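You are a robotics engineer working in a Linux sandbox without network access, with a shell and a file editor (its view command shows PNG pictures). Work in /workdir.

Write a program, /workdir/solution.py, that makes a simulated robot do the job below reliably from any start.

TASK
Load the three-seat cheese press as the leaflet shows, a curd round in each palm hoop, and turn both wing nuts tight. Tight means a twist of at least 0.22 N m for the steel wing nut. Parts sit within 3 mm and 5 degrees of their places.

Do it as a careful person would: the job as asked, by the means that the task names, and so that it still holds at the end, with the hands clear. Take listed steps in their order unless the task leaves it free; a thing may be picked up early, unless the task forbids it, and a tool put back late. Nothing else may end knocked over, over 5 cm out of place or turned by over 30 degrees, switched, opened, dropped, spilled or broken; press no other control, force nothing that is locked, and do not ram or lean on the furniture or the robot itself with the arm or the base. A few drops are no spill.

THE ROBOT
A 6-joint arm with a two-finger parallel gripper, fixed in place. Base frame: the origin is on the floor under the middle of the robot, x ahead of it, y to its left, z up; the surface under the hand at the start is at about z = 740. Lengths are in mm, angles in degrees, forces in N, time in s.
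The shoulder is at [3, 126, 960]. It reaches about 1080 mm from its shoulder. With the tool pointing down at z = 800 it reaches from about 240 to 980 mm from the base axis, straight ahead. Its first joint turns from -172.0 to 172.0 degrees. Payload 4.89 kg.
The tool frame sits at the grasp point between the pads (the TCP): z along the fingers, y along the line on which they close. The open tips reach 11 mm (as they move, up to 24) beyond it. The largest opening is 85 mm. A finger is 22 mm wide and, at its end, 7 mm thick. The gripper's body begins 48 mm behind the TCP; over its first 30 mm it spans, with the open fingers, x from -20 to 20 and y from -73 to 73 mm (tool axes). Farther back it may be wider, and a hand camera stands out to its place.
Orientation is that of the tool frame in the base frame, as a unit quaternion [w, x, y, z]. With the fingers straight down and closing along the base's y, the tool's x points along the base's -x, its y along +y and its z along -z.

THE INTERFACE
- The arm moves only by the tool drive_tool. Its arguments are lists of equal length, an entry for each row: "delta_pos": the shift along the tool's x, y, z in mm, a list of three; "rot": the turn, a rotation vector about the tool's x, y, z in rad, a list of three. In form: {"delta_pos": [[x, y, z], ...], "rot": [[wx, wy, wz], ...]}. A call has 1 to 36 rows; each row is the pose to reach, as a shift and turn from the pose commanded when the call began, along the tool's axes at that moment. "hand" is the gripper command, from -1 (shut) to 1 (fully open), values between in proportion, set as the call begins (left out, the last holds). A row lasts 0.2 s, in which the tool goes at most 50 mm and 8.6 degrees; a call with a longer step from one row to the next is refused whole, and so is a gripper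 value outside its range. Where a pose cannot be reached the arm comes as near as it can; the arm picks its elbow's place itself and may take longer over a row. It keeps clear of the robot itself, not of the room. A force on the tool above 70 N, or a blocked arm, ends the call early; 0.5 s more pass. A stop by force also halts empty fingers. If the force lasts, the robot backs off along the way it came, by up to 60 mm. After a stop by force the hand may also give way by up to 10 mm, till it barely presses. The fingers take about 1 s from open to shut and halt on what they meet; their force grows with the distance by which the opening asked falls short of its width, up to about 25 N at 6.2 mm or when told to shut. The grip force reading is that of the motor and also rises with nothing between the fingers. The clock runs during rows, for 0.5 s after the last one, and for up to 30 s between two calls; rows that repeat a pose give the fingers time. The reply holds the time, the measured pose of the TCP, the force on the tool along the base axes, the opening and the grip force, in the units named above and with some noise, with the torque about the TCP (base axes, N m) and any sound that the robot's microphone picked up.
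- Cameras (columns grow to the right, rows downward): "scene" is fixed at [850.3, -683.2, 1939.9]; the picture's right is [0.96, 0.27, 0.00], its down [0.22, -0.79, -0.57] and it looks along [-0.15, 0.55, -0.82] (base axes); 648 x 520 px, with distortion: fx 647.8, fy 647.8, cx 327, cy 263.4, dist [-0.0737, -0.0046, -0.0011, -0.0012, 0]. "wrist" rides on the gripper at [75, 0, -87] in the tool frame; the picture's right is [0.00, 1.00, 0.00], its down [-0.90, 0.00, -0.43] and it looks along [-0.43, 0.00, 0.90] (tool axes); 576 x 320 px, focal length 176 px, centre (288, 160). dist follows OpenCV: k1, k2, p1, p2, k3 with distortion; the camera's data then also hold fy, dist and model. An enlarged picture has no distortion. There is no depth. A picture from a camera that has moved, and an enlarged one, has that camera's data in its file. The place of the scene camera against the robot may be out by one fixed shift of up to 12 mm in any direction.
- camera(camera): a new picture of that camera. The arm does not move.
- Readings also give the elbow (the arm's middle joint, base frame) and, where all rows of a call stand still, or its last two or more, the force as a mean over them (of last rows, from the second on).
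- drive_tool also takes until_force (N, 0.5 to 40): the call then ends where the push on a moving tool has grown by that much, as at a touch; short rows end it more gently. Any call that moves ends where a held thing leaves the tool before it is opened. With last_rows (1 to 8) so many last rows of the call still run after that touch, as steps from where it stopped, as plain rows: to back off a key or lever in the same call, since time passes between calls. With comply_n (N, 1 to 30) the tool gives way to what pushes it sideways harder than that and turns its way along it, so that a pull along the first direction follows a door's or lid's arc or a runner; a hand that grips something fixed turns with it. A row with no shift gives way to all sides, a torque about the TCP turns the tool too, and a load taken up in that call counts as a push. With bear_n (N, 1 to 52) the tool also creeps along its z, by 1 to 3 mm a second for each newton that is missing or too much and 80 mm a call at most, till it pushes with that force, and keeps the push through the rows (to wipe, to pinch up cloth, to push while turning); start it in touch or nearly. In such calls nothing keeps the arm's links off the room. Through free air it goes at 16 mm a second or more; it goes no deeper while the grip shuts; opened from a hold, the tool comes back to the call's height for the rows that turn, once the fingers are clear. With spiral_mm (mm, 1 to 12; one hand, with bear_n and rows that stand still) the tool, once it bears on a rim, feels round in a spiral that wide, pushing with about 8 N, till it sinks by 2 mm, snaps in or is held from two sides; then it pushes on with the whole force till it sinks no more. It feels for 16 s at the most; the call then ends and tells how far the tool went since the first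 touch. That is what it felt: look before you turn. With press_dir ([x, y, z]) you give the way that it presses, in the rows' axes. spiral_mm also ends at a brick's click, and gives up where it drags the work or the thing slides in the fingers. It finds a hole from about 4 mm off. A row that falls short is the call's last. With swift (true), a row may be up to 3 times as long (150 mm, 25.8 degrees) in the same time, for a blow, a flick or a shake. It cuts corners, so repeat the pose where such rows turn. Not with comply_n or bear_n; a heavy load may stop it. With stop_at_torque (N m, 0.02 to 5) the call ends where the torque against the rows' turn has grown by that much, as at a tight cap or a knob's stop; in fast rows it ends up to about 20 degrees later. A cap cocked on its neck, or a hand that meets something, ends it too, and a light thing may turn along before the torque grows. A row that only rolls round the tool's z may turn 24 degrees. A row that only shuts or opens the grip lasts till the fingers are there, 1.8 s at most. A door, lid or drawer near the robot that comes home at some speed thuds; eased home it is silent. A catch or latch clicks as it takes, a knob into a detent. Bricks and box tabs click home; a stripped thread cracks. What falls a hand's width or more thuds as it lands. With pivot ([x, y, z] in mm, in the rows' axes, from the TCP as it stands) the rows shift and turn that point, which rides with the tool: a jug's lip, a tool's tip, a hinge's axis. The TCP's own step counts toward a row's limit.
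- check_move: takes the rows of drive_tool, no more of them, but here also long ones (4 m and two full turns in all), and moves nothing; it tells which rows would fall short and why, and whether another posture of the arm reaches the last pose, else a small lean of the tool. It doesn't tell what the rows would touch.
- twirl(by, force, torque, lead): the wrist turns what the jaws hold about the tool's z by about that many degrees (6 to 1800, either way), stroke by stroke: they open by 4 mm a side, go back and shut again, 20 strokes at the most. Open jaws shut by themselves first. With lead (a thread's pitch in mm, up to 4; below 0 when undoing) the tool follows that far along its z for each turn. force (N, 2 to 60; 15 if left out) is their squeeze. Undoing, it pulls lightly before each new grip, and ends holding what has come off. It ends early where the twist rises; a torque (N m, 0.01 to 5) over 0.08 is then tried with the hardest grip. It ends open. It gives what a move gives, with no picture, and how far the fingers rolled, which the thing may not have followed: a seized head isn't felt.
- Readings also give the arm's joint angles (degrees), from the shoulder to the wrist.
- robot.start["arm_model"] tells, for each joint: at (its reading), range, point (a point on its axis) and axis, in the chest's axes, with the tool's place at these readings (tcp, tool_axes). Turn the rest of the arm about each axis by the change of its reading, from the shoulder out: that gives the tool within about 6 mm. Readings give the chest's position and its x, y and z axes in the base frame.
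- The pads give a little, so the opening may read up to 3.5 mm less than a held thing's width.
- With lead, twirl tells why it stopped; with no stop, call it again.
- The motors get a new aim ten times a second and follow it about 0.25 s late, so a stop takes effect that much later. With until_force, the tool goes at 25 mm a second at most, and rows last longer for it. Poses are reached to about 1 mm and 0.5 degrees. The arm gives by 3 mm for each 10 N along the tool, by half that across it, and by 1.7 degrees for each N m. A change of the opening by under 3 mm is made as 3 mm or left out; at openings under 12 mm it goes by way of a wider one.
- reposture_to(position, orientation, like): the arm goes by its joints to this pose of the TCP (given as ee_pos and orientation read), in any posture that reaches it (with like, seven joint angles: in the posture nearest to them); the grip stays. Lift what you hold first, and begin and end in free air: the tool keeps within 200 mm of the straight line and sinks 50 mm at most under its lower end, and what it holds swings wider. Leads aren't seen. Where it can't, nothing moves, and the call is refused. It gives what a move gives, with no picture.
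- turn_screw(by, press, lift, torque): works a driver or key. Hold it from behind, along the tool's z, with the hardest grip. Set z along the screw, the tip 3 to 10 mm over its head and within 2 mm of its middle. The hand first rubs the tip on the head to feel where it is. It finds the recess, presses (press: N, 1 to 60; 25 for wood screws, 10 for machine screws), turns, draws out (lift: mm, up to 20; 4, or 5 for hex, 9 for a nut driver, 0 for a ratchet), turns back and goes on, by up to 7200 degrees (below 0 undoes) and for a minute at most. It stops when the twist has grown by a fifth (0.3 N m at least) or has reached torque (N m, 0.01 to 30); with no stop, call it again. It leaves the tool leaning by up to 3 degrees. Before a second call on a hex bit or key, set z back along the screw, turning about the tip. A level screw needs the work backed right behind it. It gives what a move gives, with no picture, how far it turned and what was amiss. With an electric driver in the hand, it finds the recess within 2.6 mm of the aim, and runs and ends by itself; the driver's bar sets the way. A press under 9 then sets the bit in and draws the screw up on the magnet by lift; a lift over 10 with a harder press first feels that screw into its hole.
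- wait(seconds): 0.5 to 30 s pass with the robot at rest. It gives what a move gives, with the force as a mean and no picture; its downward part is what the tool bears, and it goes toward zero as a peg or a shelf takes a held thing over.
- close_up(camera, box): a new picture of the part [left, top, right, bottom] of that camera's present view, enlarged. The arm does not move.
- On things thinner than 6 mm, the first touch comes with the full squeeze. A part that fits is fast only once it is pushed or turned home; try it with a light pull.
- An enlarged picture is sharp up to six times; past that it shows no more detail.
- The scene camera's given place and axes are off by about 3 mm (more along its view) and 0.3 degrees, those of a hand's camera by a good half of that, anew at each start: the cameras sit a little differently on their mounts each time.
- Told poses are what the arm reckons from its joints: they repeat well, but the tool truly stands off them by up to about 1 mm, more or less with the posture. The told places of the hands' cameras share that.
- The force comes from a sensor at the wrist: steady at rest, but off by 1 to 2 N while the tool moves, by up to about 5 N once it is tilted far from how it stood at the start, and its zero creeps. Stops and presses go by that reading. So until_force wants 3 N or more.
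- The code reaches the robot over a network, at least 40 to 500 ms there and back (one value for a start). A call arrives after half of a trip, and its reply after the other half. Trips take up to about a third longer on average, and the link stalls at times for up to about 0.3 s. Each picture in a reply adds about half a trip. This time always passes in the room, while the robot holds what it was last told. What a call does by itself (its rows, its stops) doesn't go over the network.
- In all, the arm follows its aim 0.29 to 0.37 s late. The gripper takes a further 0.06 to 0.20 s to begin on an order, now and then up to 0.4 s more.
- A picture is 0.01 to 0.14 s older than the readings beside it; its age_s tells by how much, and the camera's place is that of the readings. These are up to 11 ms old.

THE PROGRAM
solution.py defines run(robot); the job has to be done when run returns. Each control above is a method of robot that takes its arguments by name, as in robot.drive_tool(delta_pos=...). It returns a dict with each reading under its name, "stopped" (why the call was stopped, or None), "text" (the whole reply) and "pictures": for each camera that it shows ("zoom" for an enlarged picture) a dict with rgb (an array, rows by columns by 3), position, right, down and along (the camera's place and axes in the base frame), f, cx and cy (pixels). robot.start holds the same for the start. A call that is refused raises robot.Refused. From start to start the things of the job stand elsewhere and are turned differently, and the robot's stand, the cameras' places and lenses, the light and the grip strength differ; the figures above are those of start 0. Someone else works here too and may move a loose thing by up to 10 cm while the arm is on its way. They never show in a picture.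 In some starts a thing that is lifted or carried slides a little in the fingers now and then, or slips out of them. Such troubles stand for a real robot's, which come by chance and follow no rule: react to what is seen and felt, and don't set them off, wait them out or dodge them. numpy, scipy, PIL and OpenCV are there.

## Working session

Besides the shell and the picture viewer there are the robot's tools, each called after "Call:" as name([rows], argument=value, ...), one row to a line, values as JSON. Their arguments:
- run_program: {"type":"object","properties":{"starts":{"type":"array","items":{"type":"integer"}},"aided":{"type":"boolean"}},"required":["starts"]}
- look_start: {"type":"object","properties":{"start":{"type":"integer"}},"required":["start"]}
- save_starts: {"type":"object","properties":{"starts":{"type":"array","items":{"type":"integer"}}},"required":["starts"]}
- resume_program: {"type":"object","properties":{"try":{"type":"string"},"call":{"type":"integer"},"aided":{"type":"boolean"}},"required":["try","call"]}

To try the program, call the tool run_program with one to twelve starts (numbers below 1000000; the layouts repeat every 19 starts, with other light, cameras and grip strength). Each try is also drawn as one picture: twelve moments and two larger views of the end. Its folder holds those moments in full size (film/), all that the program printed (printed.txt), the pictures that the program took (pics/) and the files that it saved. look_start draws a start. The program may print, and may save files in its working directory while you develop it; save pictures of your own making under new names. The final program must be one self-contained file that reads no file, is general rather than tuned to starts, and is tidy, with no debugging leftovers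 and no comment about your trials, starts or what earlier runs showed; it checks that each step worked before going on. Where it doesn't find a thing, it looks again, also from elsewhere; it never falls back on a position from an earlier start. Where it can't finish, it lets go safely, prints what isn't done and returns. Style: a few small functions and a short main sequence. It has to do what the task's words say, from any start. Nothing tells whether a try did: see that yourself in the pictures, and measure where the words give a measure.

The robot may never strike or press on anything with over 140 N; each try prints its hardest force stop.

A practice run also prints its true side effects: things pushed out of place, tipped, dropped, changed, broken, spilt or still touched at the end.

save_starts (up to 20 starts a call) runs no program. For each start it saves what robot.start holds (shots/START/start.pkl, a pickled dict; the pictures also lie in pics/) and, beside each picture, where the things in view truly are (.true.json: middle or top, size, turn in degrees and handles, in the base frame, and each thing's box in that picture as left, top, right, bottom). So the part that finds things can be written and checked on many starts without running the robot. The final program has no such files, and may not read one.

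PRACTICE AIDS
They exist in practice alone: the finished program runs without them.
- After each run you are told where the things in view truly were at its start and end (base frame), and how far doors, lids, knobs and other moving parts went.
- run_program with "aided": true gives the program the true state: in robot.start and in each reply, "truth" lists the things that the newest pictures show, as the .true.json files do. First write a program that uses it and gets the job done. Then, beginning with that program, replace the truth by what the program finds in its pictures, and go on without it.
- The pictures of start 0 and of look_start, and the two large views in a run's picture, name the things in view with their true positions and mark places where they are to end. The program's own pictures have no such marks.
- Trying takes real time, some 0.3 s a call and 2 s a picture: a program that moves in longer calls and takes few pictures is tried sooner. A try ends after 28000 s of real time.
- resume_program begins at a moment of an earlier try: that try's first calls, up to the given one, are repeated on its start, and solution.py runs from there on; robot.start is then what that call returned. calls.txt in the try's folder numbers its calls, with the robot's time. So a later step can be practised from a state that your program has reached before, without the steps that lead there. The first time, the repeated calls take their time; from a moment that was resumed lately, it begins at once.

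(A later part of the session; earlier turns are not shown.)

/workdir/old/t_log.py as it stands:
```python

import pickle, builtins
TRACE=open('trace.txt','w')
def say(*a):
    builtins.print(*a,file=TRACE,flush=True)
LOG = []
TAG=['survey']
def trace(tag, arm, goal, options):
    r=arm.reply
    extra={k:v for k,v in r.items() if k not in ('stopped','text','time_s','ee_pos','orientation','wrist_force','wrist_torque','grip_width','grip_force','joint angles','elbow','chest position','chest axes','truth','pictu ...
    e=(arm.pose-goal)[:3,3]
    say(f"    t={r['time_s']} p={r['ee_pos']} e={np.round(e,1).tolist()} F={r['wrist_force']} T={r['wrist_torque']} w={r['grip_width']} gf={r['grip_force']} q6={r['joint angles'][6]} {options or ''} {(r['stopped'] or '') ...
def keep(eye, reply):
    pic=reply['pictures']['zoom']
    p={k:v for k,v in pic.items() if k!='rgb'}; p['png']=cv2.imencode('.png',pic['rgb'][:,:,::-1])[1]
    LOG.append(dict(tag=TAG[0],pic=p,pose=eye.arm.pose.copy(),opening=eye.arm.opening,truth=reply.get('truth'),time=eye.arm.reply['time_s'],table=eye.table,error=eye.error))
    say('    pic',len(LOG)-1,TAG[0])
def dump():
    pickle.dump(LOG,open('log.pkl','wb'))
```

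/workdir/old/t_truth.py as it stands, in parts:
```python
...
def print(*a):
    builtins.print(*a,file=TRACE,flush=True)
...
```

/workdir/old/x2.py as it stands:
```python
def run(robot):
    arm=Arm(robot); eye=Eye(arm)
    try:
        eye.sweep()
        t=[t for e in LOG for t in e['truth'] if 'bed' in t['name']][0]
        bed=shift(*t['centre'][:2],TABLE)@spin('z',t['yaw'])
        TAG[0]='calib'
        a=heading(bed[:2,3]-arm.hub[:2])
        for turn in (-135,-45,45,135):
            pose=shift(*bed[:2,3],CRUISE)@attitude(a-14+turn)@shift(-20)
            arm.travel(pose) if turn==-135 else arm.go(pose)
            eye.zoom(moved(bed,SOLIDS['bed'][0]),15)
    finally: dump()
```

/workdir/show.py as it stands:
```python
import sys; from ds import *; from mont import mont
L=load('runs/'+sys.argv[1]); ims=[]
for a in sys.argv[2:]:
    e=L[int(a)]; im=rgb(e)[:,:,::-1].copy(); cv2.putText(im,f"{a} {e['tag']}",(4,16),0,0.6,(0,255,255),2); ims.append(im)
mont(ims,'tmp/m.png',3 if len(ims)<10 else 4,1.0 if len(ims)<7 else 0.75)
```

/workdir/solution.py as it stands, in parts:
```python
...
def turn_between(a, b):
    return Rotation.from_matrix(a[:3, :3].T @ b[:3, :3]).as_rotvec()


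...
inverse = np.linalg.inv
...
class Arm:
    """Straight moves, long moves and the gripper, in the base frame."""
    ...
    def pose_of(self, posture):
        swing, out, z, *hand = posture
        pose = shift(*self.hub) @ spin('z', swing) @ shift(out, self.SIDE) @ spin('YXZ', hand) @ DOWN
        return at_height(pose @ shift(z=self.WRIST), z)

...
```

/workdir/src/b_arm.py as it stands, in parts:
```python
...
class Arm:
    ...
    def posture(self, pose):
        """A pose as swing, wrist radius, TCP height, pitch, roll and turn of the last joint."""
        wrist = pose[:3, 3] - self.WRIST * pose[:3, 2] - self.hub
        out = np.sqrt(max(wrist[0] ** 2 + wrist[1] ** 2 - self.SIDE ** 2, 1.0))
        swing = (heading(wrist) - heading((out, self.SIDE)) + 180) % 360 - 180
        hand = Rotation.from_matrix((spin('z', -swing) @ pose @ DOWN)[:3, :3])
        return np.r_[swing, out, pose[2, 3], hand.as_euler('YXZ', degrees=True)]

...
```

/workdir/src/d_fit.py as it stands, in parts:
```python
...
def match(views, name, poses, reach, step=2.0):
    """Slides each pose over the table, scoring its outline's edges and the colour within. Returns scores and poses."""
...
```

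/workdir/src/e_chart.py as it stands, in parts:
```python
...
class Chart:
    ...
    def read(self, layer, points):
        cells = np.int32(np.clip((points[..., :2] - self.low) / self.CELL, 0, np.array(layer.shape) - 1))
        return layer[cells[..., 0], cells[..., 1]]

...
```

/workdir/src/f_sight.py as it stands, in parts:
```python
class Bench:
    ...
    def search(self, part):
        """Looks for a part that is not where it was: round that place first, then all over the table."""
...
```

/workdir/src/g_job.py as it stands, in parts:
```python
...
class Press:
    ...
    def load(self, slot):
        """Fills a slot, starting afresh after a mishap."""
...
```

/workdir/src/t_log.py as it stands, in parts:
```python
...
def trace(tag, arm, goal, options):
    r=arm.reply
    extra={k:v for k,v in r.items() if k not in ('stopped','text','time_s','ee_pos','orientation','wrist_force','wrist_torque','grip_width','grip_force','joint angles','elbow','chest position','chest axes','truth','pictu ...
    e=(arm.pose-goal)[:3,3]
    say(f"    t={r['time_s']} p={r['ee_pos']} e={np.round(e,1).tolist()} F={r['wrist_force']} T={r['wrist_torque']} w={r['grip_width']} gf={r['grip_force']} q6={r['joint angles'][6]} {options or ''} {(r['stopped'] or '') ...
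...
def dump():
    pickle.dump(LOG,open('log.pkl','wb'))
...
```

```bash
cd /workdir && ls runs | tail -20 && grep -n "missed\|grasp nut" runs/025_start*/printed.txt | head -80
```

```text
016_start8
016_start9
017_start0
017_start7
018_start0
018_start7
019_start0
019_start7
020_start0
021_start0
022_start1
022_start7
023_start1
024_start1
025_start2
025_start3
025_start4
025_start5
025_start6
025_start8
runs/025_start3/printed.txt:1:Trying again: the fingers missed a nut
runs/025_start4/printed.txt:1:Trying again: the fingers missed a nut
runs/025_start4/printed.txt:2:Trying again: the fingers missed a nut
runs/025_start4/printed.txt:3:Trying again: the fingers missed a nut
runs/025_start4/printed.txt:4:Trying again: the fingers missed a nut
runs/025_start4/printed.txt:5:Trying again: the fingers missed a nut
runs/025_start4/printed.txt:6:Trying again: the fingers missed a nut
runs/025_start4/printed.txt:7:Trying again: the fingers missed a nut
runs/025_start4/printed.txt:8:Trying again: the fingers missed a nut
runs/025_start5/printed.txt:1:Trying again: the fingers missed a hoop
runs/025_start5/printed.txt:4:Trying again: the fingers missed a nut
runs/025_start5/printed.txt:5:Trying again: the fingers missed a nut
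runs/025_start5/printed.txt:7:Trying again: the fingers missed a nut
runs/025_start6/printed.txt:1:Trying again: the fingers missed a hoop
```

```bash
cd /workdir && for r in 022_start1 022_start7 025_start2 025_start3 025_start4 025_start5 025_start6; do echo == $r; awk '/grasp nut/{g=$0} /look nut/{l=$0} /gf=.* 0 *$/{ if (g!="") {print l; print g; print prev; print $0; g=""} } {prev=$0}' runs/$r/trace.txt | cut -c1-175 | head -24; done
```

```text
== 022_start1
== 022_start7
== 025_start2
== 025_start3
== 025_start4
== 025_start5
== 025_start6
```

```bash
cd /workdir && python show.py 025_start4 86 87 88 89 90 91
```

```text
(no output)
```

View /workdir/tmp/m.png

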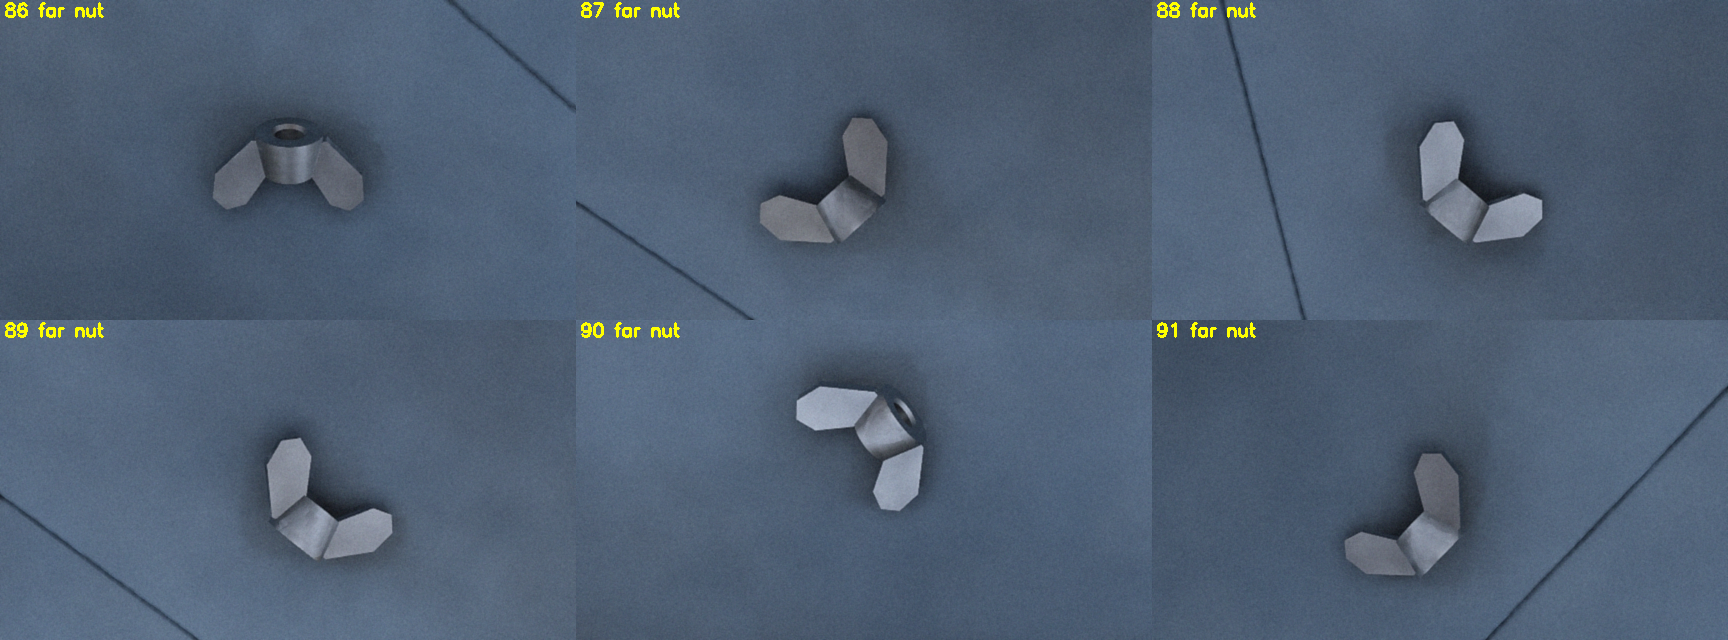

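```bash
cd /workdir && cat > nutlog.py <<'E'
import sys,re
for r in sys.argv[1:]:
    L=open(f'runs/{r}/trace.txt').read().split('\n')
    print('==',r)
    for i,l in enumerate(L):
        if 'look nut' in l:
            # find next grip 0
            for j in range(i+1,min(i+14,len(L))):
                if 'look' in L[j]: break
                if 'until_force' in L[j]:
                    g=[x for x in L[i:j] if 'grasp nut' in x][-1]
                    print(re.sub(' +',' ',l)[:120]); print(re.sub(' +',' ',g)[:120])
                    for k in (j,j+1): print('    ',re.sub(r'T=\[.*?\]','',L[k].strip())[:150])
                    break
E
python nutlog.py 025_start4 025_start3 025_start5 | cut -c1-160
```

```text
== 025_start4
 look nut 0.92 [374.2 542. 750.2] tilt 103 moved 0.9 ERR [ 0.2 -0.4 0.4] ttilt 103 dyaw 0
 grasp nut [356. 526. 766.] merit -7.3 room 34 slant 71 roll -5 opening 62
     t=510.6 p=[356.1, 526.0, 766.0] e=[-0.4, 0.5, -0.2] F=[-1.4, 0.3, 1.2]  w=61.9 gf=0.0 q6=5.2 {'until_force': 4.0}
     t=512.8 p=[356.0, 525.9, 766.1] e=[0.0, 0.0, 0.0] F=[-1.5, 0.4, 1.6]  w=46.0 gf=25.0 q6=5.2
 look nut 0.72 [348. 547.9 740. ] tilt 0 moved 1.3 ERR [ 0. -0.1 -0.5] ttilt 0 dyaw 0
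 grasp nut [348. 548. 780.] merit 9.2 room 56 slant 0 roll -85 opening 20.5
     t=536.3 p=[348.0, 547.8, 780.7] e=[-0.0, -0.1, 0.6] F=[-0.9, 0.3, 1.3]  w=20.7 gf=0.1 q6=84.9 {'until_force': 4.0}
     t=537.9 p=[348.0, 547.9, 780.7] e=[0.0, 0.0, 0.0] F=[-0.7, 0.4, 0.5]  w=4.0 gf=21.2 q6=85.0
 look nut 0.63 [341.1 656.9 750.2] tilt 103 moved 0.3 ERR [-0.3 -0. 0.4] ttilt 103 dyaw 0
 grasp nut [344. 677. 765.] merit -13.9 room 21 slant 93 roll 24 opening 62
     t=584.8 p=[344.2, 677.5, 765.8] e=[0.3, 0.3, 0.5] F=[-0.8, -0.4, 0.3]  w=61.6 gf=0.1 q6=-23.4 {'until_force': 4.0}
     t=587.0 p=[344.3, 677.7, 765.4] e=[0.0, 0.0, 0.0] F=[-0.7, 0.2, 0.9]  w=13.7 gf=24.3 q6=-23.4
 look nut 0.85 [340.9 651.2 750.2] tilt 103 moved 5.7 ERR [-0.1 0.1 0.4] ttilt 103 dyaw 1
 grasp nut [325. 673. 765.] merit -4.2 room 25 slant 58 roll 47 opening 62
     t=613.5 p=[325.2, 673.0, 764.9] e=[-0.1, -0.2, -0.1] F=[-0.7, -1.0, 0.1]  w=62.3 gf=0.0 q6=-47.3 {'until_force': 4.0}
     t=614.8 p=[325.2, 673.1, 765.1] e=[0.0, 0.0, 0.0] F=[-0.5, -1.7, 1.6]  w=14.1 gf=11.7 q6=-47.2  stopped in row 2: the held thing left the tool; the co
 look nut 0.64 [347.3 646.2 750.2] tilt 103 moved 8.1 ERR [0.5 0.3 0.4] ttilt 103 dyaw 3
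 grasp nut [349. 667. 765.] merit -14.5 room 29 slant 93 roll 27 opening 62
     t=637.8 p=[349.1, 666.8, 766.0] e=[-0.2, 0.2, 0.7] F=[-0.6, -0.3, 1.1]  w=62.3 gf=0.0 q6=-27.1 {'until_force': 4.0}
     t=639.8 p=[349.0, 666.8, 766.0] e=[0.0, 0.0, 0.0] F=[-0.7, -0.4, 0.2]  w=13.7 gf=24.8 q6=-27.1
 look nut 0.65 [349.3 640. 750.2] tilt 103 moved 6.5 ERR [ 0.9 -0.3 0.4] ttilt 103 dyaw 3
 grasp nut [365. 656. 766.] merit -11.4 room 19 slant 83 roll -7 opening 62
     t=663.6 p=[365.0, 655.6, 766.1] e=[0.3, -0.1, -0.0] F=[-0.5, -0.6, 0.8]  w=61.9 gf=0.0 q6=7.4 {'until_force': 4.0}
     t=665.8 p=[365.4, 655.5, 767.3] e=[0.0, 0.0, 0.0] F=[0.1, -1.2, 3.5]  w=0.0 gf=15.2 q6=7.4
 look nut 0.66 [334.1 640.8 749.5] tilt 103 moved 15.2 ERR [ 0.3 -0.2 -0.3] ttilt 103 dyaw 0
 grasp nut [358. 639. 765.] merit -7.7 room 35 slant 71 roll -46 opening 62
     t=682.2 p=[357.9, 638.5, 764.7] e=[-0.3, -0.3, -0.7] F=[-0.4, -0.5, 0.8]  w=62.3 gf=0.1 q6=46.1 {'until_force': 4.0}
     t=683.5 p=[358.2, 638.3, 765.0] e=[0.0, 0.0, 0.0] F=[-0.8, -0.7, 1.1]  w=14.1 gf=20.9 q6=45.8  stopped in row 2: the held thing left the tool; the com
 look nut 0.62 [325.2 640.3 750.2] tilt 103 moved 9.0 ERR [-0.8 0.5 0.4] ttilt 103 dyaw -2
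 grasp nut [341. 655. 766.] merit -11.4 room 24 slant 83 roll -11 opening 62
     t=706.5 p=[341.6, 654.6, 766.7] e=[0.2, -0.6, 0.6] F=[-0.6, -0.4, 0.4]  w=61.9 gf=0.1 q6=11.3 {'until_force': 4.0}
     t=708.3 p=[341.7, 654.8, 767.0] e=[0.0, 0.0, 0.0] F=[-0.8, -1.2, 3.0]  w=0.0 gf=20.1 q6=11.3
 look nut 0.87 [326.3 623.4 750.2] tilt 103 moved 16.9 ERR [-0.2 -0.5 0.4] ttilt 103 dyaw 2
 grasp nut [329. 645. 766.] merit -11.9 room 10 slant 83 roll 23 opening 62
     t=733.3 p=[329.3, 645.3, 766.5] e=[0.4, 0.0, 0.4] F=[-0.3, -0.7, 0.2]  w=61.9 gf=0.1 q6=-22.6 {'until_force': 4.0}
     t=735.2 p=[328.9, 645.3, 767.0] e=[0.0, 0.0, 0.0] F=[-1.2, -0.2, 1.6]  w=14.1 gf=25.2 q6=-22.8
 look nut 0.59 [326.3 616.5 750.2] tilt 103 moved 2.0 ERR [ 0. -0.1 0.4] ttilt 103 dyaw -2
 grasp nut [348. 633. 765.] merit -3.5 room 25 slant 58 roll -10 opening 62
     t=762.9 p=[347.5, 633.4, 765.6] e=[-0.3, 0.5, 0.6] F=[-0.4, -1.0, 0.6]  w=61.6 gf=0.1 q6=9.8 {'until_force': 4.0}
     t=764.2 p=[348.3, 633.4, 765.3] e=[0.0, 0.0, 0.0] F=[-0.5, -0.7, 0.4]  w=13.1 gf=16.8 q6=10.0  stopped in row 1: the held thing left the tool; the com
== 025_start3
 look nut 0.61 [387.5 508.3 750.2] tilt 103 moved 0.2 ERR [-0.5 -0.2 0.4] ttilt 103 dyaw 0
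 grasp nut [414. 514. 765.] merit -3.5 room 41 slant 58 roll -18 opening 62
     t=478.5 p=[414.6, 514.8, 765.4] e=[0.7, 0.9, 0.4] F=[-0.6, 0.6, -0.4]  w=61.6 gf=0.1 q6=17.7 {'until_force': 4.0}
     t=480.5 p=[414.7, 514.8, 765.7] e=[0.0, 0.0, 0.0] F=[-0.9, 0.9, -0.5]  w=46.0 gf=42.0 q6=17.8
 look nut 0.7 [415.7 507.9 740. ] tilt 0 moved 1.4 ERR [-0.3 -0.1 -0.5] ttilt 0 dyaw -1
 grasp nut [416. 508. 780.] merit 9.6 room 48 slant 0 roll 49 opening 20.5
     t=506.8 p=[415.7, 507.8, 780.5] e=[-0.0, -0.1, 0.4] F=[-0.2, -0.5, 0.4]  w=20.0 gf=0.0 q6=-49.1 {'until_force': 4.0}
     t=508.8 p=[415.7, 507.8, 780.5] e=[0.0, 0.0, 0.0] F=[-0.4, -0.5, 0.3]  w=4.0 gf=39.2 q6=-49.1
 look nut 0.93 [210.2 377.9 750.2] tilt 103 moved 0.7 ERR [-0.1 -1.2 0.4] ttilt 103 dyaw 0
 grasp nut [211. 356. 766.] merit -11.2 room 44 slant 83 roll 57 opening 62
     t=550.6 p=[212.0, 356.2, 766.4] e=[0.5, 0.2, 0.3] F=[-0.1, -0.9, -0.1]  w=62.0 gf=0.1 q6=-56.6 {'until_force': 4.0}
     t=552.6 p=[211.9, 356.1, 766.7] e=[0.0, 0.0, 0.0] F=[-0.1, -1.1, -0.1]  w=46.0 gf=41.3 q6=-56.6
 look nut 0.9 [205.3 419.2 750.2] tilt 103 moved 1.4 ERR [ 0.3 -0.4 0.4] ttilt 103 dyaw -1
 grasp nut [219. 396. 765.] merit -4.2 room 19 slant 58 roll 100 opening 62
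     t=574.0 p=[218.6, 396.0, 765.2] e=[0.0, 0.2, 0.2] F=[-0.1, -0.9, -0.8]  w=62.0 gf=0.0 q6=-99.3 {'until_force': 4.0}
     t=576.6 p=[218.8, 395.5, 765.0] e=[0.0, 0.0, 0.0] F=[-0.4, -1.1, -0.7]  w=14.0 gf=42.6 q6=-99.5
 look nut 0.68 [200.6 426.3 750.2] tilt 103 moved 8.5 ERR [-0.6 -0.5 0.4] ttilt 103 dyaw 1
 grasp nut [227. 420. 765.] merit -3.8 room 26 slant 58 roll -37 opening 62
     t=601.5 p=[226.9, 420.1, 765.5] e=[0.1, -0.0, 0.5] F=[-0.8, 0.0, -0.4]  w=62.0 gf=0.0 q6=36.9 {'until_force': 4.0}
     t=603.5 p=[226.9, 420.0, 765.6] e=[0.0, 0.0, 0.0] F=[-0.7, -0.3, -0.3]  w=46.0 gf=41.8 q6=36.8
 look nut 0.71 [199.9 426.9 740. ] tilt 0 moved 1.7 ERR [-0.1 -1.1 -0.5] ttilt 0 dyaw 0
 grasp nut [200. 427. 780.] merit 9.7 room 58 slant 0 roll 24 opening 20.5
     t=630.0 p=[199.7, 427.3, 779.9] e=[-0.2, 0.4, -0.2] F=[0.0, -0.7, 0.5]  w=20.4 gf=0.2 q6=-24.0 {'until_force': 4.0}
     t=632.0 p=[199.9, 426.9, 779.9] e=[0.0, 0.0, 0.0] F=[0.4, -0.4, 0.1]  w=4.0 gf=38.9 q6=-24.5
== 025_start5
 look nut 0.63 [ 411.5 -122.9 750.2] tilt 103 moved 10.4 ERR [-0.5 1.2 0.4] ttilt 103 dyaw 1
 grasp nut [ 436. -112. 765.] merit -3.7 room 14 slant 58 roll 34 opening 62
     t=556.8 p=[436.1, -111.8, 765.2] e=[0.2, -0.3, 0.2] F=[-1.8, 0.8, 0.4]  w=62.1 gf=0.0 q6=-34.1 {'until_force': 4.0}
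     t=558.4 p=[436.2, -111.8, 765.4] e=[0.0, 0.0, 0.0] F=[-1.5, 0.9, 0.2]  w=46.0 gf=24.8 q6=-34.1
 look nut 0.68 [ 382.1 -121.1 740. ] tilt 0 moved 0.7 ERR [-0.9 1.9 -0.5] ttilt 0 dyaw 1
 grasp nut [ 382. -121. 780.] merit 9.7 room 59 slant 0 roll 32 opening 20.5
     t=586.7 p=[381.4, -121.4, 780.3] e=[-0.7, -0.3, 0.2] F=[0.7, 0.5, 0.9]  w=20.0 gf=0.0 q6=-32.4 {'until_force': 4.0}
     t=588.2 p=[381.5, -121.4, 780.2] e=[0.0, 0.0, 0.0] F=[0.4, 0.4, 0.8]  w=3.9 gf=21.5 q6=-32.4
 look nut 0.91 [ 516.5 -161.1 750.2] tilt 103 moved 1.7 ERR [-1.3 0.8 0.4] ttilt 103 dyaw -2
 grasp nut [ 495. -167. 766.] merit -15.5 room 6 slant 83 roll 60 opening 54
     t=642.3 p=[494.9, -166.9, 766.6] e=[-0.3, -0.3, 0.5] F=[1.3, 0.3, 0.7]  w=54.1 gf=0.0 q6=-60.4 {'until_force': 4.0}
     t=644.4 p=[494.7, -167.5, 767.7] e=[0.0, 0.0, 0.0] F=[0.0, -0.5, 5.4]  w=27.6 gf=24.1 q6=-60.4
 look nut 0.56 [ 521.7 -157.5 750.2] tilt 103 moved 6.3 ERR [-1.1 0.7 0.4] ttilt 103 dyaw 0
 grasp nut [ 513. -174. 764.] merit -18.8 room 9 slant 103 roll -81 opening 62
     t=664.8 p=[512.8, -174.5, 764.3] e=[0.1, -0.2, 0.6] F=[0.4, 0.6, 0.6]  w=62.3 gf=0.1 q6=81.1 {'until_force': 4.0}
     t=666.6 p=[513.9, -175.2, 772.0] e=[0.0, 0.0, 0.0] F=[1.4, -0.6, 5.5]  w=28.1 gf=24.9 q6=81.0  stopped in row 1: the held thing left the tool; the com
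 look nut 0.53 [ 522. -166.7 750.2] tilt 103 moved 9.2 ERR [-1.3 0.9 0.4] ttilt 103 dyaw 1
 grasp nut [ 502. -175. 766.] merit -21.8 room 0 slant 83 roll -112 opening 62
     t=680.1 p=[501.7, -174.8, 781.5] e=[0.2, -0.1, 15.4] F=[0.2, 0.5, 2.7]  w=62.3 gf=0.1 q6=112.0 {'until_force': 4.0} stopped in row 13: the force on th
     MISHAP the fingers met something beside a nut
 look nut 0.92 [ 522.3 -167.5 750.2] tilt 103 moved 0.8 ERR [-1.3 0.7 0.4] ttilt 103 dyaw -2
 grasp nut [ 501. -174. 766.] merit -21.3 room 0 slant 83 roll 64 opening 62
     t=698.5 p=[501.9, -174.3, 768.0] e=[0.5, 0.0, 1.9] F=[0.2, 2.2, 1.8]  w=62.1 gf=0.0 q6=-64.5 {'until_force': 4.0} stopped in row 19: the force on the 
     t=700.4 p=[502.8, -174.8, 767.7] e=[0.0, 0.0, 0.0] F=[1.0, 0.9, 0.8]  w=13.6 gf=24.4 q6=-64.4
 look nut 0.59 [ 533.1 -165.9 750.2] tilt 103 moved 1.4 ERR [-0.8 1.5 0.4] ttilt 103 dyaw 2
 grasp nut [ 525. -181. 765.] merit -20.4 room 13 slant 113 roll -87 opening 62
     t=720.0 p=[524.9, -181.2, 765.3] e=[0.3, 0.0, 0.0] F=[-0.4, 0.8, 0.0]  w=62.3 gf=0.0 q6=87.2 {'until_force': 4.0}
     t=721.7 p=[524.9, -181.2, 765.5] e=[0.0, 0.0, 0.0] F=[0.0, 0.9, 0.1]  w=45.5 gf=24.5 q6=87.3
 look nut 0.91 [ 545. -136.7 750.2] tilt 103 moved 0.9 ERR [-1.2 0.9 0.4] ttilt 103 dyaw -2
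 grasp nut [ 518. -135. 765.] merit -3.7 room 17 slant 58 roll 37 opening 62
     t=747.6 p=[518.4, -135.1, 764.4] e=[0.3, 0.4, -0.6] F=[0.4, -0.4, 1.0]  w=62.1 gf=0.0 q6=-37.1 {'until_force': 4.0}
     t=749.7 p=[518.3, -135.2, 764.6] e=[0.0, 0.0, 0.0] F=[0.5, -0.1, 1.1]  w=46.0 gf=24.5 q6=-37.1
 look nut 0.72 [ 516. -136.6 740. ] tilt 0 moved 2.2 ERR [-1. 1.4 -0.5] ttilt 0 dyaw 0
 grasp nut [ 516. -137. 780.] merit 9.4 room 42 slant 0 roll -70 opening 20.5
     t=774.5 p=[516.2, -136.0, 779.7] e=[0.2, 0.6, -0.4] F=[0.3, 0.3, 1.0]  w=20.0 gf=0.0 q6=70.2 {'until_force': 4.0}
     t=776.0 p=[516.3, -136.1, 779.7] e=[0.0, 0.0, 0.0] F=[0.5, 0.8, 0.6]  w=3.9 gf=20.5 q6=70.2
```

```bash
cd /workdir && cat runs/025_start8/printed.txt; tail -12 runs/025_start8/trace.txt | cut -c1-330; tail -4 runs/025_start8/calls.txt | cut -c1-400; ls runs/025_start8 runs/025_start8/film; python - <<'E'
import pickle
s=pickle.load(open('shots/8/start.pkl','rb'))
for k,v in s.items():
    if k not in('pictures','text'): print(k,v)
E
```

```text
Stopped: the arm fell short. Not done: hoop, hoop, hoop, curd, curd, curd, follower, follower, follower, beam, collar, collar, nut, nut, tightening
    pic 0 survey
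    t=7.2 p=[441.1, 424.9, 1144.6] e=[-1.0, 0.1, 0.2] F=[-0.1, 0.2, 0.1] T=[-0.03, -0.02, 0.01] w=85.1 gf=0.0 q6=69.1 {'hand': 1.0}  
    pic 1 survey
    t=10.2 p=[273.7, 529.1, 1145.5] e=[-0.1, -0.8, 1.1] F=[-0.3, 0.0, -0.1] T=[0.0, -0.04, 0.0] w=85.1 gf=0.0 q6=68.6 {'hand': 1.0}  
    pic 2 survey
    t=13.1 p=[78.9, 571.5, 1144.1] e=[-0.8, 0.5, -0.3] F=[0.1, -0.1, 0.0] T=[0.01, 0.02, 0.01] w=85.1 gf=0.1 q6=69.3 {'hand': 1.0}  
    pic 3 survey
    t=16.1 p=[-116.1, 542.9, 1144.7] e=[0.7, -0.4, 0.3] F=[0.2, 0.2, -0.2] T=[-0.02, 0.03, 0.02] w=85.1 gf=0.1 q6=69.1 {'hand': 1.0}  
    pic 4 survey
    t=18.4 p=[-190.3, 396.1, 1144.4] e=[8.6, 25.9, -0.0] F=[-0.2, 0.0, 0.2] T=[-0.01, -0.03, -0.01] w=85.1 gf=0.1 q6=64.0 {'hand': 1.0}  {'out of reach, approached as far as the arm can': "row 7 (row 7: the arm would meet the robot's body; short by 10.0 mm and 1.0 degrees)"}
    t=19.6 p=[-190.2, 396.1, 1144.4] e=[0.0, 0.0, 0.0] F=[-0.4, -0.2, -0.1] T=[0.04, -0.06, -0.01] w=85.1 gf=0.1 q6=64.0 85  
    t=20.6 p=[-190.2, 396.1, 1144.4] e=[0.0, 0.0, 0.0] F=[-0.2, 0.1, 0.0] T=[-0.01, -0.02, -0.01] w=85.1 gf=0.0 q6=64.0   
10 16.2 s close_up
11 18.4 s drive_tool
12 19.6 s drive_tool
13 20.6 s drive_tool
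runs/025_start8:
calls.txt
film
film.png
log.pkl
pics
printed.txt
solution.py
trace.txt

runs/025_start8/film:
00_0s.png
01_0s.png
02_7s.png
03_7s.png
04_7s.png
05_13s.png
06_13s.png
07_18s.png
08_18s.png
09_18s.png
10_21s.png
11_21s.png
stopped None
time_s 0.0
ee_pos [385.4, 204.4, 1000.2]
orientation [0.0, 0.0, 1.0, 0.0]
wrist_force [0.0, 0.0, 0.0]
wrist_torque [0.0, 0.0, 0.0]
grip_width 85.1
grip_force 0.1
joint angles [11.7, -15.1, 0.0, 124.1, 109.1, 90.0, 11.7]
elbow [-50.1, -16.0, 1370.3]
chest position [0.0, 0.0, 960.0]
chest axes [[1.0, 0.0, 0.0], [0.0, 1.0, 0.0], [0.0, 0.0, 1.0]]
arm_model {'at': [11.7, -15.05, 0.0, 124.14, 109.07, 89.99, 11.69], 'range': [[-170.0, 170.0], [-95.0, 112.0], [0.0, 0.0], [2.0, 164.0], [-66.0, 273.0], [-170.0, 170.0], [-175.0, 175.0]], 'point': [[60.0, 0.0, 0.0], [32.0, 135.1, 0.0], [32.0, 135.1, 0.0], [-49.5, -15.5, 410.4], [313.2, 59.6, 282.2], [287.5, 184.0, 282.2], [385.4, 204.3, 182.2]], 'axis': [[0.0, 0.0, 1.0], [-0.2029, 0.9792, 0.0], [0.0, 0.0, 0.0], [-0.2029, 0.9792, 0.0], [0.2029, -0.9792, 0.0], [-0.9792, -0.2029, 0.0002], [-0.0002, 0.0002, -1.0]], 'slides': [False, False, False, False, False, False, False], 'tcp': [385.4, 204.3, 40.2], 'tool_axes': [[-1.0, -0.0002, 0.0002], [-0.0002, 1.0, 0.0002], [-0.0002, 0.0002, -1.0]]}
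```

Call:
look_start(start=8)

```text
time_s: 0.0
ee_pos: [385.4, 204.4, 1000.2]
orientation: [0.0, 0.0, 1.0, 0.0]
wrist_force: [0.0, 0.0, 0.0]
wrist_torque: [0.0, 0.0, 0.0]
grip_width: 85.1
grip_force: 0.1
joint angles: [11.7, -15.1, 0.0, 124.1, 109.1, 90.0, 11.7]
elbow: [-50.1, -16.0, 1370.3]
chest position: [0.0, 0.0, 960.0]
chest axes: [[1.0, 0.0, 0.0], [0.0, 1.0, 0.0], [0.0, 0.0, 1.0]]
pictures: runs/026_start8/pics/000_scene.png, runs/026_start8/pics/000_wrist.png
```

View /workdir/runs/026_start8/pics/000_scene.png

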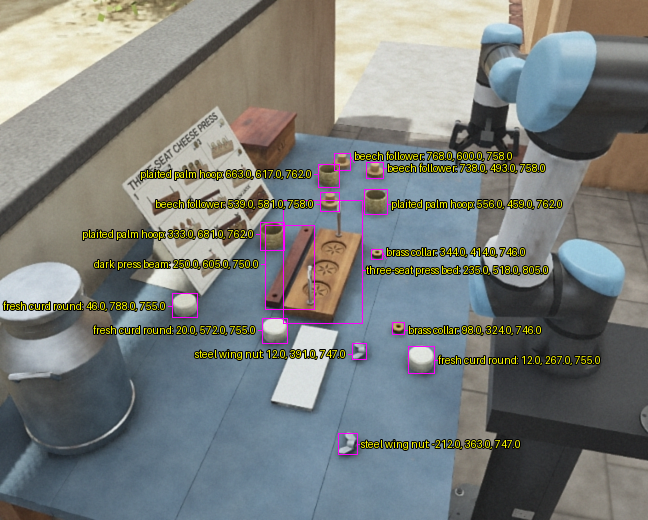

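View /workdir/runs/025_start8/film/10_21s.png

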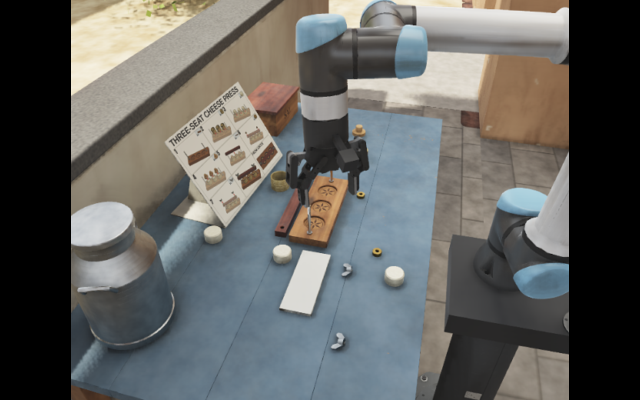

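```bash
cd /workdir && cat build.py && cat x2.py | head -40 && cat > x3.py <<'E'

def run(robot):
    np.set_printoptions(suppress=True)
    arm = Arm(robot)
    print(arm.hub)
    def check(poses):
        r = robot.check_move(delta_pos=[(inverse(arm.pose) @ row)[:3, 3].tolist() for row in poses],
                    rot=[turn_between(arm.pose, row).tolist() for row in poses])
        return r
    first=True
    for sign in (1,-1):
      for z in (770, 945, 1150):
        for out in (210, 280, 350, 430, 520, 650):
            poses=[arm.pose_of([sign*s, out, z, 0, 0, 0]) for s in range(30,170,5)]
            try:
                r=check(poses)
            except robot.Refused as e:
                print(sign,z,out,'refused',e); continue
            if first: print({k:v for k,v in r.items() if k not in ('pictures','truth')}); first=False
            print(sign,z,out,r['text'][:260].replace('\n',' | '))
E
cp solution.py tmp/sol_keep.py; python build.py x3.py && tail -5 solution.py
```

```text
import sys,re
files=['a_geom','b_arm','c_plan','d_fit','e_chart','f_eye','f_sight','g_job']
src=''.join(open(f'/workdir/src/{f}.py').read() for f in files)
if 'final' in sys.argv:
    src=''.join(l for l in src.splitlines(True) if not l.rstrip().endswith('#dbg'))
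else:
    src+=open('/workdir/src/t_log.py').read()
    for a in sys.argv[1:]:
        if a.endswith('.py'): src+=open(a).read()
open('/workdir/solution.py','w').write(src)
compile(src,'solution.py','exec'); print(len(src.splitlines()),'lines')

def run(robot):
    np.set_printoptions(suppress=True)
    arm = Arm.__new__(Arm); arm.robot = robot; arm.hub = np.array([60, 0, 960.]); arm.held = None
    arm.note(robot.wait(seconds=0.5))
    P = {'A': (654.3, 197.2), 'B': (483.0, 392.0)}
    def nut(r, k):
        T = [t for t in r.get('truth') or [] if 'nut' in t['name'] and np.hypot(*(np.array(t['centre'][:2]) - P[k])) < 20]
        return T[0] if T else None
    def turn(k, goal, most=200, step=2.5, sign=1):
        reach = shift(z=4 + tip(17)) @ DOWN
        over = shift(*P[k], TABLE + 119.5 + 40) @ reach
        over = over @ spin('z', arm.posture(over)[5] - np.clip(arm.posture(arm.pose)[5], -170, 170))
        arm.follow(arm.route(over, over[2, 3], 900), over, opening=34)
        t = nut(robot.close_up(camera='wrist', box=[0, 0, 576, 320]), k)
        seen = shift(*P[k], TABLE + 119.5) @ spin('z', t['yaw'])
        aligned = arm.posture(seen @ reach)[5]
        roll = min(170, 192 - (192 - aligned) % 180)
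        arm.roll(arm.posture(arm.pose)[5] - roll)
        pose = seen @ reach @ spin('z', aligned - roll)
        arm.lower(pose, [pose[2, 3] + 21, pose[2, 3]]); arm.grip(0)
        out = []; last = 0
        for _ in range(int(most / step)):
            arm.drive([arm.pose @ spin('z', (8 if last < 0.075 else step) * sign)] * 3)
            T = arm.reply['wrist_torque'][2] * sign; t = nut(arm.reply, k)
            out.append(f"{t['yaw']:.0f}:{T:.2f}")
            if min(T, last) > goal or T > goal + 0.2 or arm.posture(arm.pose)[5] < -166: break
            last = T
        say('RESULT', k, goal, t['foot_top_z'], ' '.join(out))
        arm.grip(34); arm.go(raised(arm.pose, 40))
    for k, goal in PLAN:
        turn(k, goal, 300)
PLAN = [('B', 0.2), ('B', 0.2), ('A', 0.2), ('A', 0.3), ('B', 0.3), ('A', 0.6), ('B', 0.6)]
1383 lines
                r=check(poses)
            except robot.Refused as e:
                print(sign,z,out,'refused',e); continue
            if first: print({k:v for k,v in r.items() if k not in ('pictures','truth')}); first=False
            print(sign,z,out,r['text'][:260].replace('\n',' | '))
```

Call:
run_program(starts=[8], aided=true)

```text
start 8: the program ran to its end; ended at 4 s after 36 calls; force stops 0; side effects: none; picture: runs/027_start8/film.png
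truly, at the start (base frame, mm): three-seat press bed middle [235.0, 518.0, 805.0], turned 0.0 degrees; plaited palm hoop middle [556.0, 459.0, 762.0], turned 5.0 degrees; fresh curd round middle [20.0, 572.0, 755.0], turned 79.0 degrees; beech follower middle [539.0, 581.0, 758.0], turned -93.0 degrees; plaited palm hoop middle [333.0, 681.0, 762.0], turned -96.0 degrees; fresh curd round middle [12.0, 267.0, 755.0], turned 66.0 degrees; beech follower middle [768.0, 600.0, 758.0], turned -99.0 degrees; plaited palm hoop middle [663.0, 617.0, 762.0], turned 82.0 degrees; fresh curd round middle [46.0, 788.0, 755.0], turned -17.0 degrees; beech follower middle [738.0, 493.0, 758.0], turned -19.0 degrees; dark press beam middle [250.0, 605.0, 750.0], turned 0.0 degrees; brass collar middle [98.0, 324.0, 746.0], turned 127.0 degrees; brass collar middle [344.0, 414.0, 746.0], turned -33.0 degrees; steel wing nut middle [-212.0, 363.0, 747.0], turned 173.0 degrees; steel wing nut middle [12.0, 391.0, 747.0], turned -175.0 degrees
truly, at the end (base frame, mm): three-seat press bed middle [235.0, 518.0, 805.0], turned 0.0 degrees; plaited palm hoop middle [556.0, 459.0, 762.0], turned 5.0 degrees; fresh curd round middle [20.0, 572.0, 755.0], turned 79.0 degrees; beech follower middle [539.0, 581.0, 758.0], turned -93.0 degrees; plaited palm hoop middle [333.0, 681.0, 762.0], turned -96.0 degrees; fresh curd round middle [12.0, 267.0, 755.0], turned 66.0 degrees; beech follower middle [768.0, 600.0, 758.0], turned -99.0 degrees; plaited palm hoop middle [663.0, 617.0, 762.0], turned 82.0 degrees; fresh curd round middle [46.0, 788.0, 755.0], turned -17.0 degrees; beech follower middle [738.0, 493.0, 758.0], turned -19.0 degrees; dark press beam middle [250.0, 605.0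, 750.0], turned 0.0 degrees; brass collar middle [98.0, 324.0, 746.0], turned 127.0 degrees; brass collar middle [344.0, 414.0, 746.0], turned -33.0 degrees; steel wing nut middle [-212.0, 363.0, 747.0], turned 173.0 degrees; steel wing nut middle [12.0, 391.0, 747.0], turned -175.0 degrees
fall short: row 18, 19, 20, 21, 22, 23, 24, 25, 26, 27, 28 (row 18: the arm would meet the robot's body; short by 27.0 mm and 5.0 degrees; no clear posture reaches the last pose from here; it does with the tool turned by [26.0, -15.0, 0.0] degrees about 
-1 945 350 would fall short: row 17, 18, 19, 20, 21, 22, 23, 24, 25, 26, 27, 28 (row 17: the arm would meet the robot's body; short by 27.0 mm and 4.0 degrees; no clear posture reaches the last pose from here; it does with the tool turned by [13.0, -7.0, 0.0] degrees abo
-1 945 430 would fall short: row 18, 19, 20, 21, 22, 23, 24, 25, 26, 27, 28 (row 18: the arm would meet the robot's body; short by 18.0 mm and 2.0 degrees; another posture of the arm reaches the last pose)
-1 945 520 would fall short: row 18, 19, 20, 21, 22, 23, 24, 25, 26, 27, 28 (row 18: the arm would meet the robot's body; short by 6.0 mm and 1.0 degrees; another posture of the arm reaches the last pose)
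-1 945 650 would fall short: row 18, 19, 20, 21, 22, 23, 24, 25, 26, 27, 28 (row 18: the arm would meet the robot's body; short by 54.0 mm and 4.0 degrees; another posture of the arm reaches the last pose)
-1 1150 210 would fall short: row 23, 24, 25, 26, 27, 28 (row 23: the arm would meet the robot's body; short by 8.0 mm and 2.0 degrees; no clear posture reaches the last pose from here)
-1 1150 280 would fall short: row 18, 19, 20, 21, 22, 23, 24, 25, 26, 27, 28 (row 18: the arm would meet the robot's body; short by 27.0 mm and 5.0 degrees; no clear posture reaches the last pose from here; it does with the tool turned by [26.0, -15.0, 0.0] degrees about 
-1 1150 350 would fall short: row 17, 18, 19, 20, 21, 22, 23, 24, 25, 26, 27, 28 (row 17: the arm would meet the robot's body; short by 25.0 mm and 4.0 degrees; another posture of the arm reaches the last pose)
-1 1150 430 would fall short: row 18, 19, 20, 21, 22, 23, 24, 25, 26, 27, 28 (row 18: the arm would meet the robot's body; short by 31.0 mm and 4.0 degrees; another posture of the arm reaches the last pose)
-1 1150 520 would fall short: row 18, 19, 20, 21, 22, 23, 24, 25, 26, 27, 28 (row 18: the arm would meet the robot's body; short by 4.0 mm and 0.0 degrees; another posture of the arm reaches the last pose)
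-1 1150 650 would fall short: row 17, 18, 19, 20, 21, 22, 23, 24, 25, 26, 27, 28 (row 17: the arm would meet the robot's body; short by 13.0 mm and 1.0 degrees; no clear posture reaches the last pose from here; it does with the tool turned by [-14.0, -4.0, 0.0] degrees ab
```

```bash
cd /workdir && python - <<'E'
import re
for l in open('runs/027_start8/printed.txt'):
    m=re.match(r'(-?1) (\d+) (\d+) (.*)',l)
    if m:
        f=re.search(r'short: row (\d+)',l); why=re.search(r'\(row \d+: ([^;]*)',l)
        print(m[1],m[2],m[3], (25+5*int(f[1]), why[1]) if f else m[4][:80])
E
python - <<'E'
import json,glob,numpy as np
rows=[]
for s in range(19):
    import pickle
    st=pickle.load(open(f'/workdir/shots/{s}/start.pkl','rb'))
    f=glob.glob(f'/workdir/shots/{s}/pics/*scene.true.json')
    T=json.load(open(f[0])); T=T if isinstance(T,list) else T.get('things',T)
    out=[]
    for t in T:
        c=np.array(t.get('centre') or t.get('middle'))[:2]-(60,0); r=np.hypot(*c); sw=np.degrees(np.arctan2(c[1],c[0])-np.arcsin(min(1,133.7/r)))
        out.append((round(sw),round(np.sqrt(max(r*r-133.7**2,0))),t['name'].split()[-1]))
    out.sort(); print(s,st['arm_model']['point'][0],st['chest position'],len(out),out[:2],out[-2:], 'min out',min(o[1] for o in out), 'max', max(o[1] for o in out))
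E
```

```text
1 770 210 (30, "the arm would meet the robot's body")
1 770 280 (125, "the arm would meet the robot's body")
1 770 350 (130, "the arm would meet the robot's body")
1 770 430 (130, "the arm would meet the robot's body")
1 770 520 (130, "the arm would meet the robot's body")
1 770 650 (125, "the arm would meet the robot's body")
1 945 210 (30, "the arm would meet the robot's body")
1 945 280 (35, "the arm would meet the robot's body")
1 945 350 (80, "the arm would meet the robot's body")
1 945 430 (115, "the arm would meet the robot's body")
1 945 520 (125, "the arm would meet the robot's body")
1 945 650 (130, "the arm would meet the robot's body")
1 1150 210 (30, "the arm would meet the robot's body")
1 1150 280 (35, "the arm would meet the robot's body")
1 1150 350 (40, "the arm would meet the robot's body")
1 1150 430 (95, "the arm would meet the robot's body")
1 1150 520 (125, "the arm would meet the robot's body")
1 1150 650 (130, "the arm would meet the robot's body")
-1 770 210 (30, "the arm would meet the robot's body")
-1 770 280 (115, "the arm would meet the robot's body")
-1 770 350 (110, "the arm would meet the robot's body")
-1 770 430 (115, "the arm would meet the robot's body")
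-1 770 520 (115, "the arm would meet the robot's body")
-1 770 650 (120, "the arm would meet the robot's body")
-1 945 210 (140, "the arm would meet the robot's body")
-1 945 280 (115, "the arm would meet the robot's body")
-1 945 350 (110, "the arm would meet the robot's body")
-1 945 430 (115, "the arm would meet the robot's body")
-1 945 520 (115, "the arm would meet the robot's body")
-1 945 650 (115, "the arm would meet the robot's body")
-1 1150 210 (140, "the arm would meet the robot's body")
-1 1150 280 (115, "the arm would meet the robot's body")
-1 1150 350 (110, "the arm would meet the robot's body")
-1 1150 430 (115, "the arm would meet the robot's body")
-1 1150 520 (115, "the arm would meet the robot's body")
-1 1150 650 (110, "the arm would meet the robot's body")
0 [60.0, 0.0, 0.0] [-0.0, -0.1, 960.0] 16 [(-22, 866, 'follower'), (-19, 764, 'follower')] [(38, 704, 'round'), (56, 470, 'nut')] min out 320 max 903
1 [60.0, 0.0, 0.0] [-0.2, 0.1, 959.9] 15 [(-16, 539, 'hoop'), (-15, 843, 'follower')] [(58, 558, 'round'), (59, 696, 'nut')] min out 401 max 892
2 [60.0, 0.0, 0.0] [0.0, -0.1, 960.2] 16 [(-20, 601, 'follower'), (-16, 903, 'hoop')] [(49, 385, 'round'), (51, 680, 'nut')] min out 379 max 903
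3 [60.0, 0.0, 0.0] [-0.1, -0.1, 960.0] 16 [(-20, 744, 'follower'), (-16, 542, 'follower')] [(44, 599, 'nut'), (48, 374, 'nut')] min out 355 max 950
4 [60.0, 0.0, 0.0] [-0.1, -0.1, 959.9] 16 [(-17, 609, 'follower'), (-9, 404, 'hoop')] [(63, 684, 'collar'), (70, 605, 'round')] min out 379 max 897
5 [60.0, 0.0, 0.0] [0.2, 0.1, 960.0] 16 [(-73, 651, 'follower'), (-67, 784, 'hoop')] [(1, 632, 'collar'), (7, 565, 'round')] min out 277 max 885
6 [60.0, 0.0, 0.0] [0.0, -0.0, 959.9] 15 [(-67, 564, 'hoop'), (-64, 693, 'follower')] [(-6, 326, 'collar'), (20, 561, 'nut')] min out 234 max 785
7 [60.0, 0.0, 0.0] [0.1, 0.0, 960.0] 16 [(-77, 749, 'follower'), (-71, 434, 'hoop')] [(-21, 624, 'round'), (-16, 532, 'nut')] min out 195 max 964
8 [60.0, 0.0, 0.0] [0.0, 0.0, 960.0] 15 [(27, 828, 'follower'), (31, 662, 'hoop')] [(81, 777, 'round'), (110, 433, 'nut')] min out 236 max 918
9 [60.0, 0.0, 0.0] [-0.2, 0.0, 960.0] 15 [(-26, 747, 'hoop'), (-14, 977, 'follower')] [(39, 381, 'collar'), (39, 597, 'round')] min out 381 max 977
10 [60.0, 0.0, 0.0] [0.1, -0.2, 960.0] 16 [(-25, 818, 'hoop'), (-19, 616, 'follower')] [(43, 634, 'nut'), (54, 469, 'round')] min out 318 max 947
11 [60.0, 0.0, 0.0] [-0.0, 0.1, 960.1] 16 [(-22, 792, 'hoop'), (-15, 846, 'follower')] [(51, 472, 'nut'), (56, 663, 'round')] min out 343 max 994
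12 [60.0, 0.0, 0.0] [0.0, 0.1, 960.0] 15 [(-30, 661, 'follower'), (-19, 867, 'hoop')] [(50, 648, 'round'), (60, 566, 'round')] min out 281 max 877
13 [60.0, 0.0, 0.0] [-0.1, -0.0, 959.8] 15 [(-70, 731, 'follower'), (-63, 515, 'hoop')] [(5, 564, 'nut'), (11, 645, 'nut')] min out 309 max 810
14 [60.0, 0.0, 0.0] [0.0, -0.0, 960.0] 15 [(-23, 544, 'follower'), (-23, 747, 'follower')] [(46, 641, 'round'), (48, 508, 'round')] min out 393 max 957
15 [60.0, 0.0, 0.0] [-0.0, -0.1, 959.9] 16 [(-20, 633, 'hoop'), (-12, 555, 'hoop')] [(50, 521, 'board'), (58, 765, 'round')] min out 401 max 932
16 [60.0, 0.0, 0.0] [0.1, -0.0, 959.9] 16 [(-73, 797, 'follower'), (-68, 683, 'hoop')] [(-4, 526, 'round'), (3, 416, 'collar')] min out 192 max 941
17 [60.0, 0.0, 0.0] [-0.1, -0.1, 960.1] 15 [(-83, 489, 'follower'), (-73, 399, 'follower')] [(9, 620, 'nut'), (21, 457, 'round')] min out 322 max 790
18 [60.0, 0.0, 0.0] [-0.1, 0.0, 960.2] 15 [(22, 595, 'hoop'), (33, 751, 'follower')] [(103, 718, 'round'), (109, 546, 'collar')] min out 302 max 833
```

```bash
cd /workdir && cat > x3.py <<'E'

def run(robot):
    import re
    np.set_printoptions(suppress=True)
    arm = Arm(robot)
    def check(poses):
        r = robot.check_move(delta_pos=[(inverse(arm.pose) @ row)[:3, 3].tolist() for row in poses],
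                    rot=[turn_between(arm.pose, row).tolist() for row in poses])
        return r
    now = arm.posture(arm.pose)[0]
    res=[]
    for pitch, z in ((0,760),(0,850),(0,945),(0,1050),(0,1150),(30,800),(30,945),(-30,800),(-30,945)):
        for s in list(range(-120,0,15))+list(range(0,131,10)):
            pre=[arm.pose_of([now+(s-now)*k/5, 600, z, pitch, 0, 0]) for k in range(0,6)]
            outs=list(range(588,150,-15))[:30]
            poses=pre+[arm.pose_of([s, o, z, pitch, 0, 0]) for o in outs]
            try:
                t=check(poses)['text']
            except robot.Refused as e:
                print(pitch,z,s,'refused',e); continue
            f=re.search(r'short: row (\d+)',t); why=re.search(r'\(row \d+: ([^;]*)',t)
            k=int(f[1])-7 if f else None
            res.append((pitch,z,s,None if k is None else (outs[k] if k>=0 else 600),why[1] if why else t[:50], t))
    pickle.dump(res,open('res.pkl','wb'))
E
python build.py x3.py
```

```text
1387 lines
```

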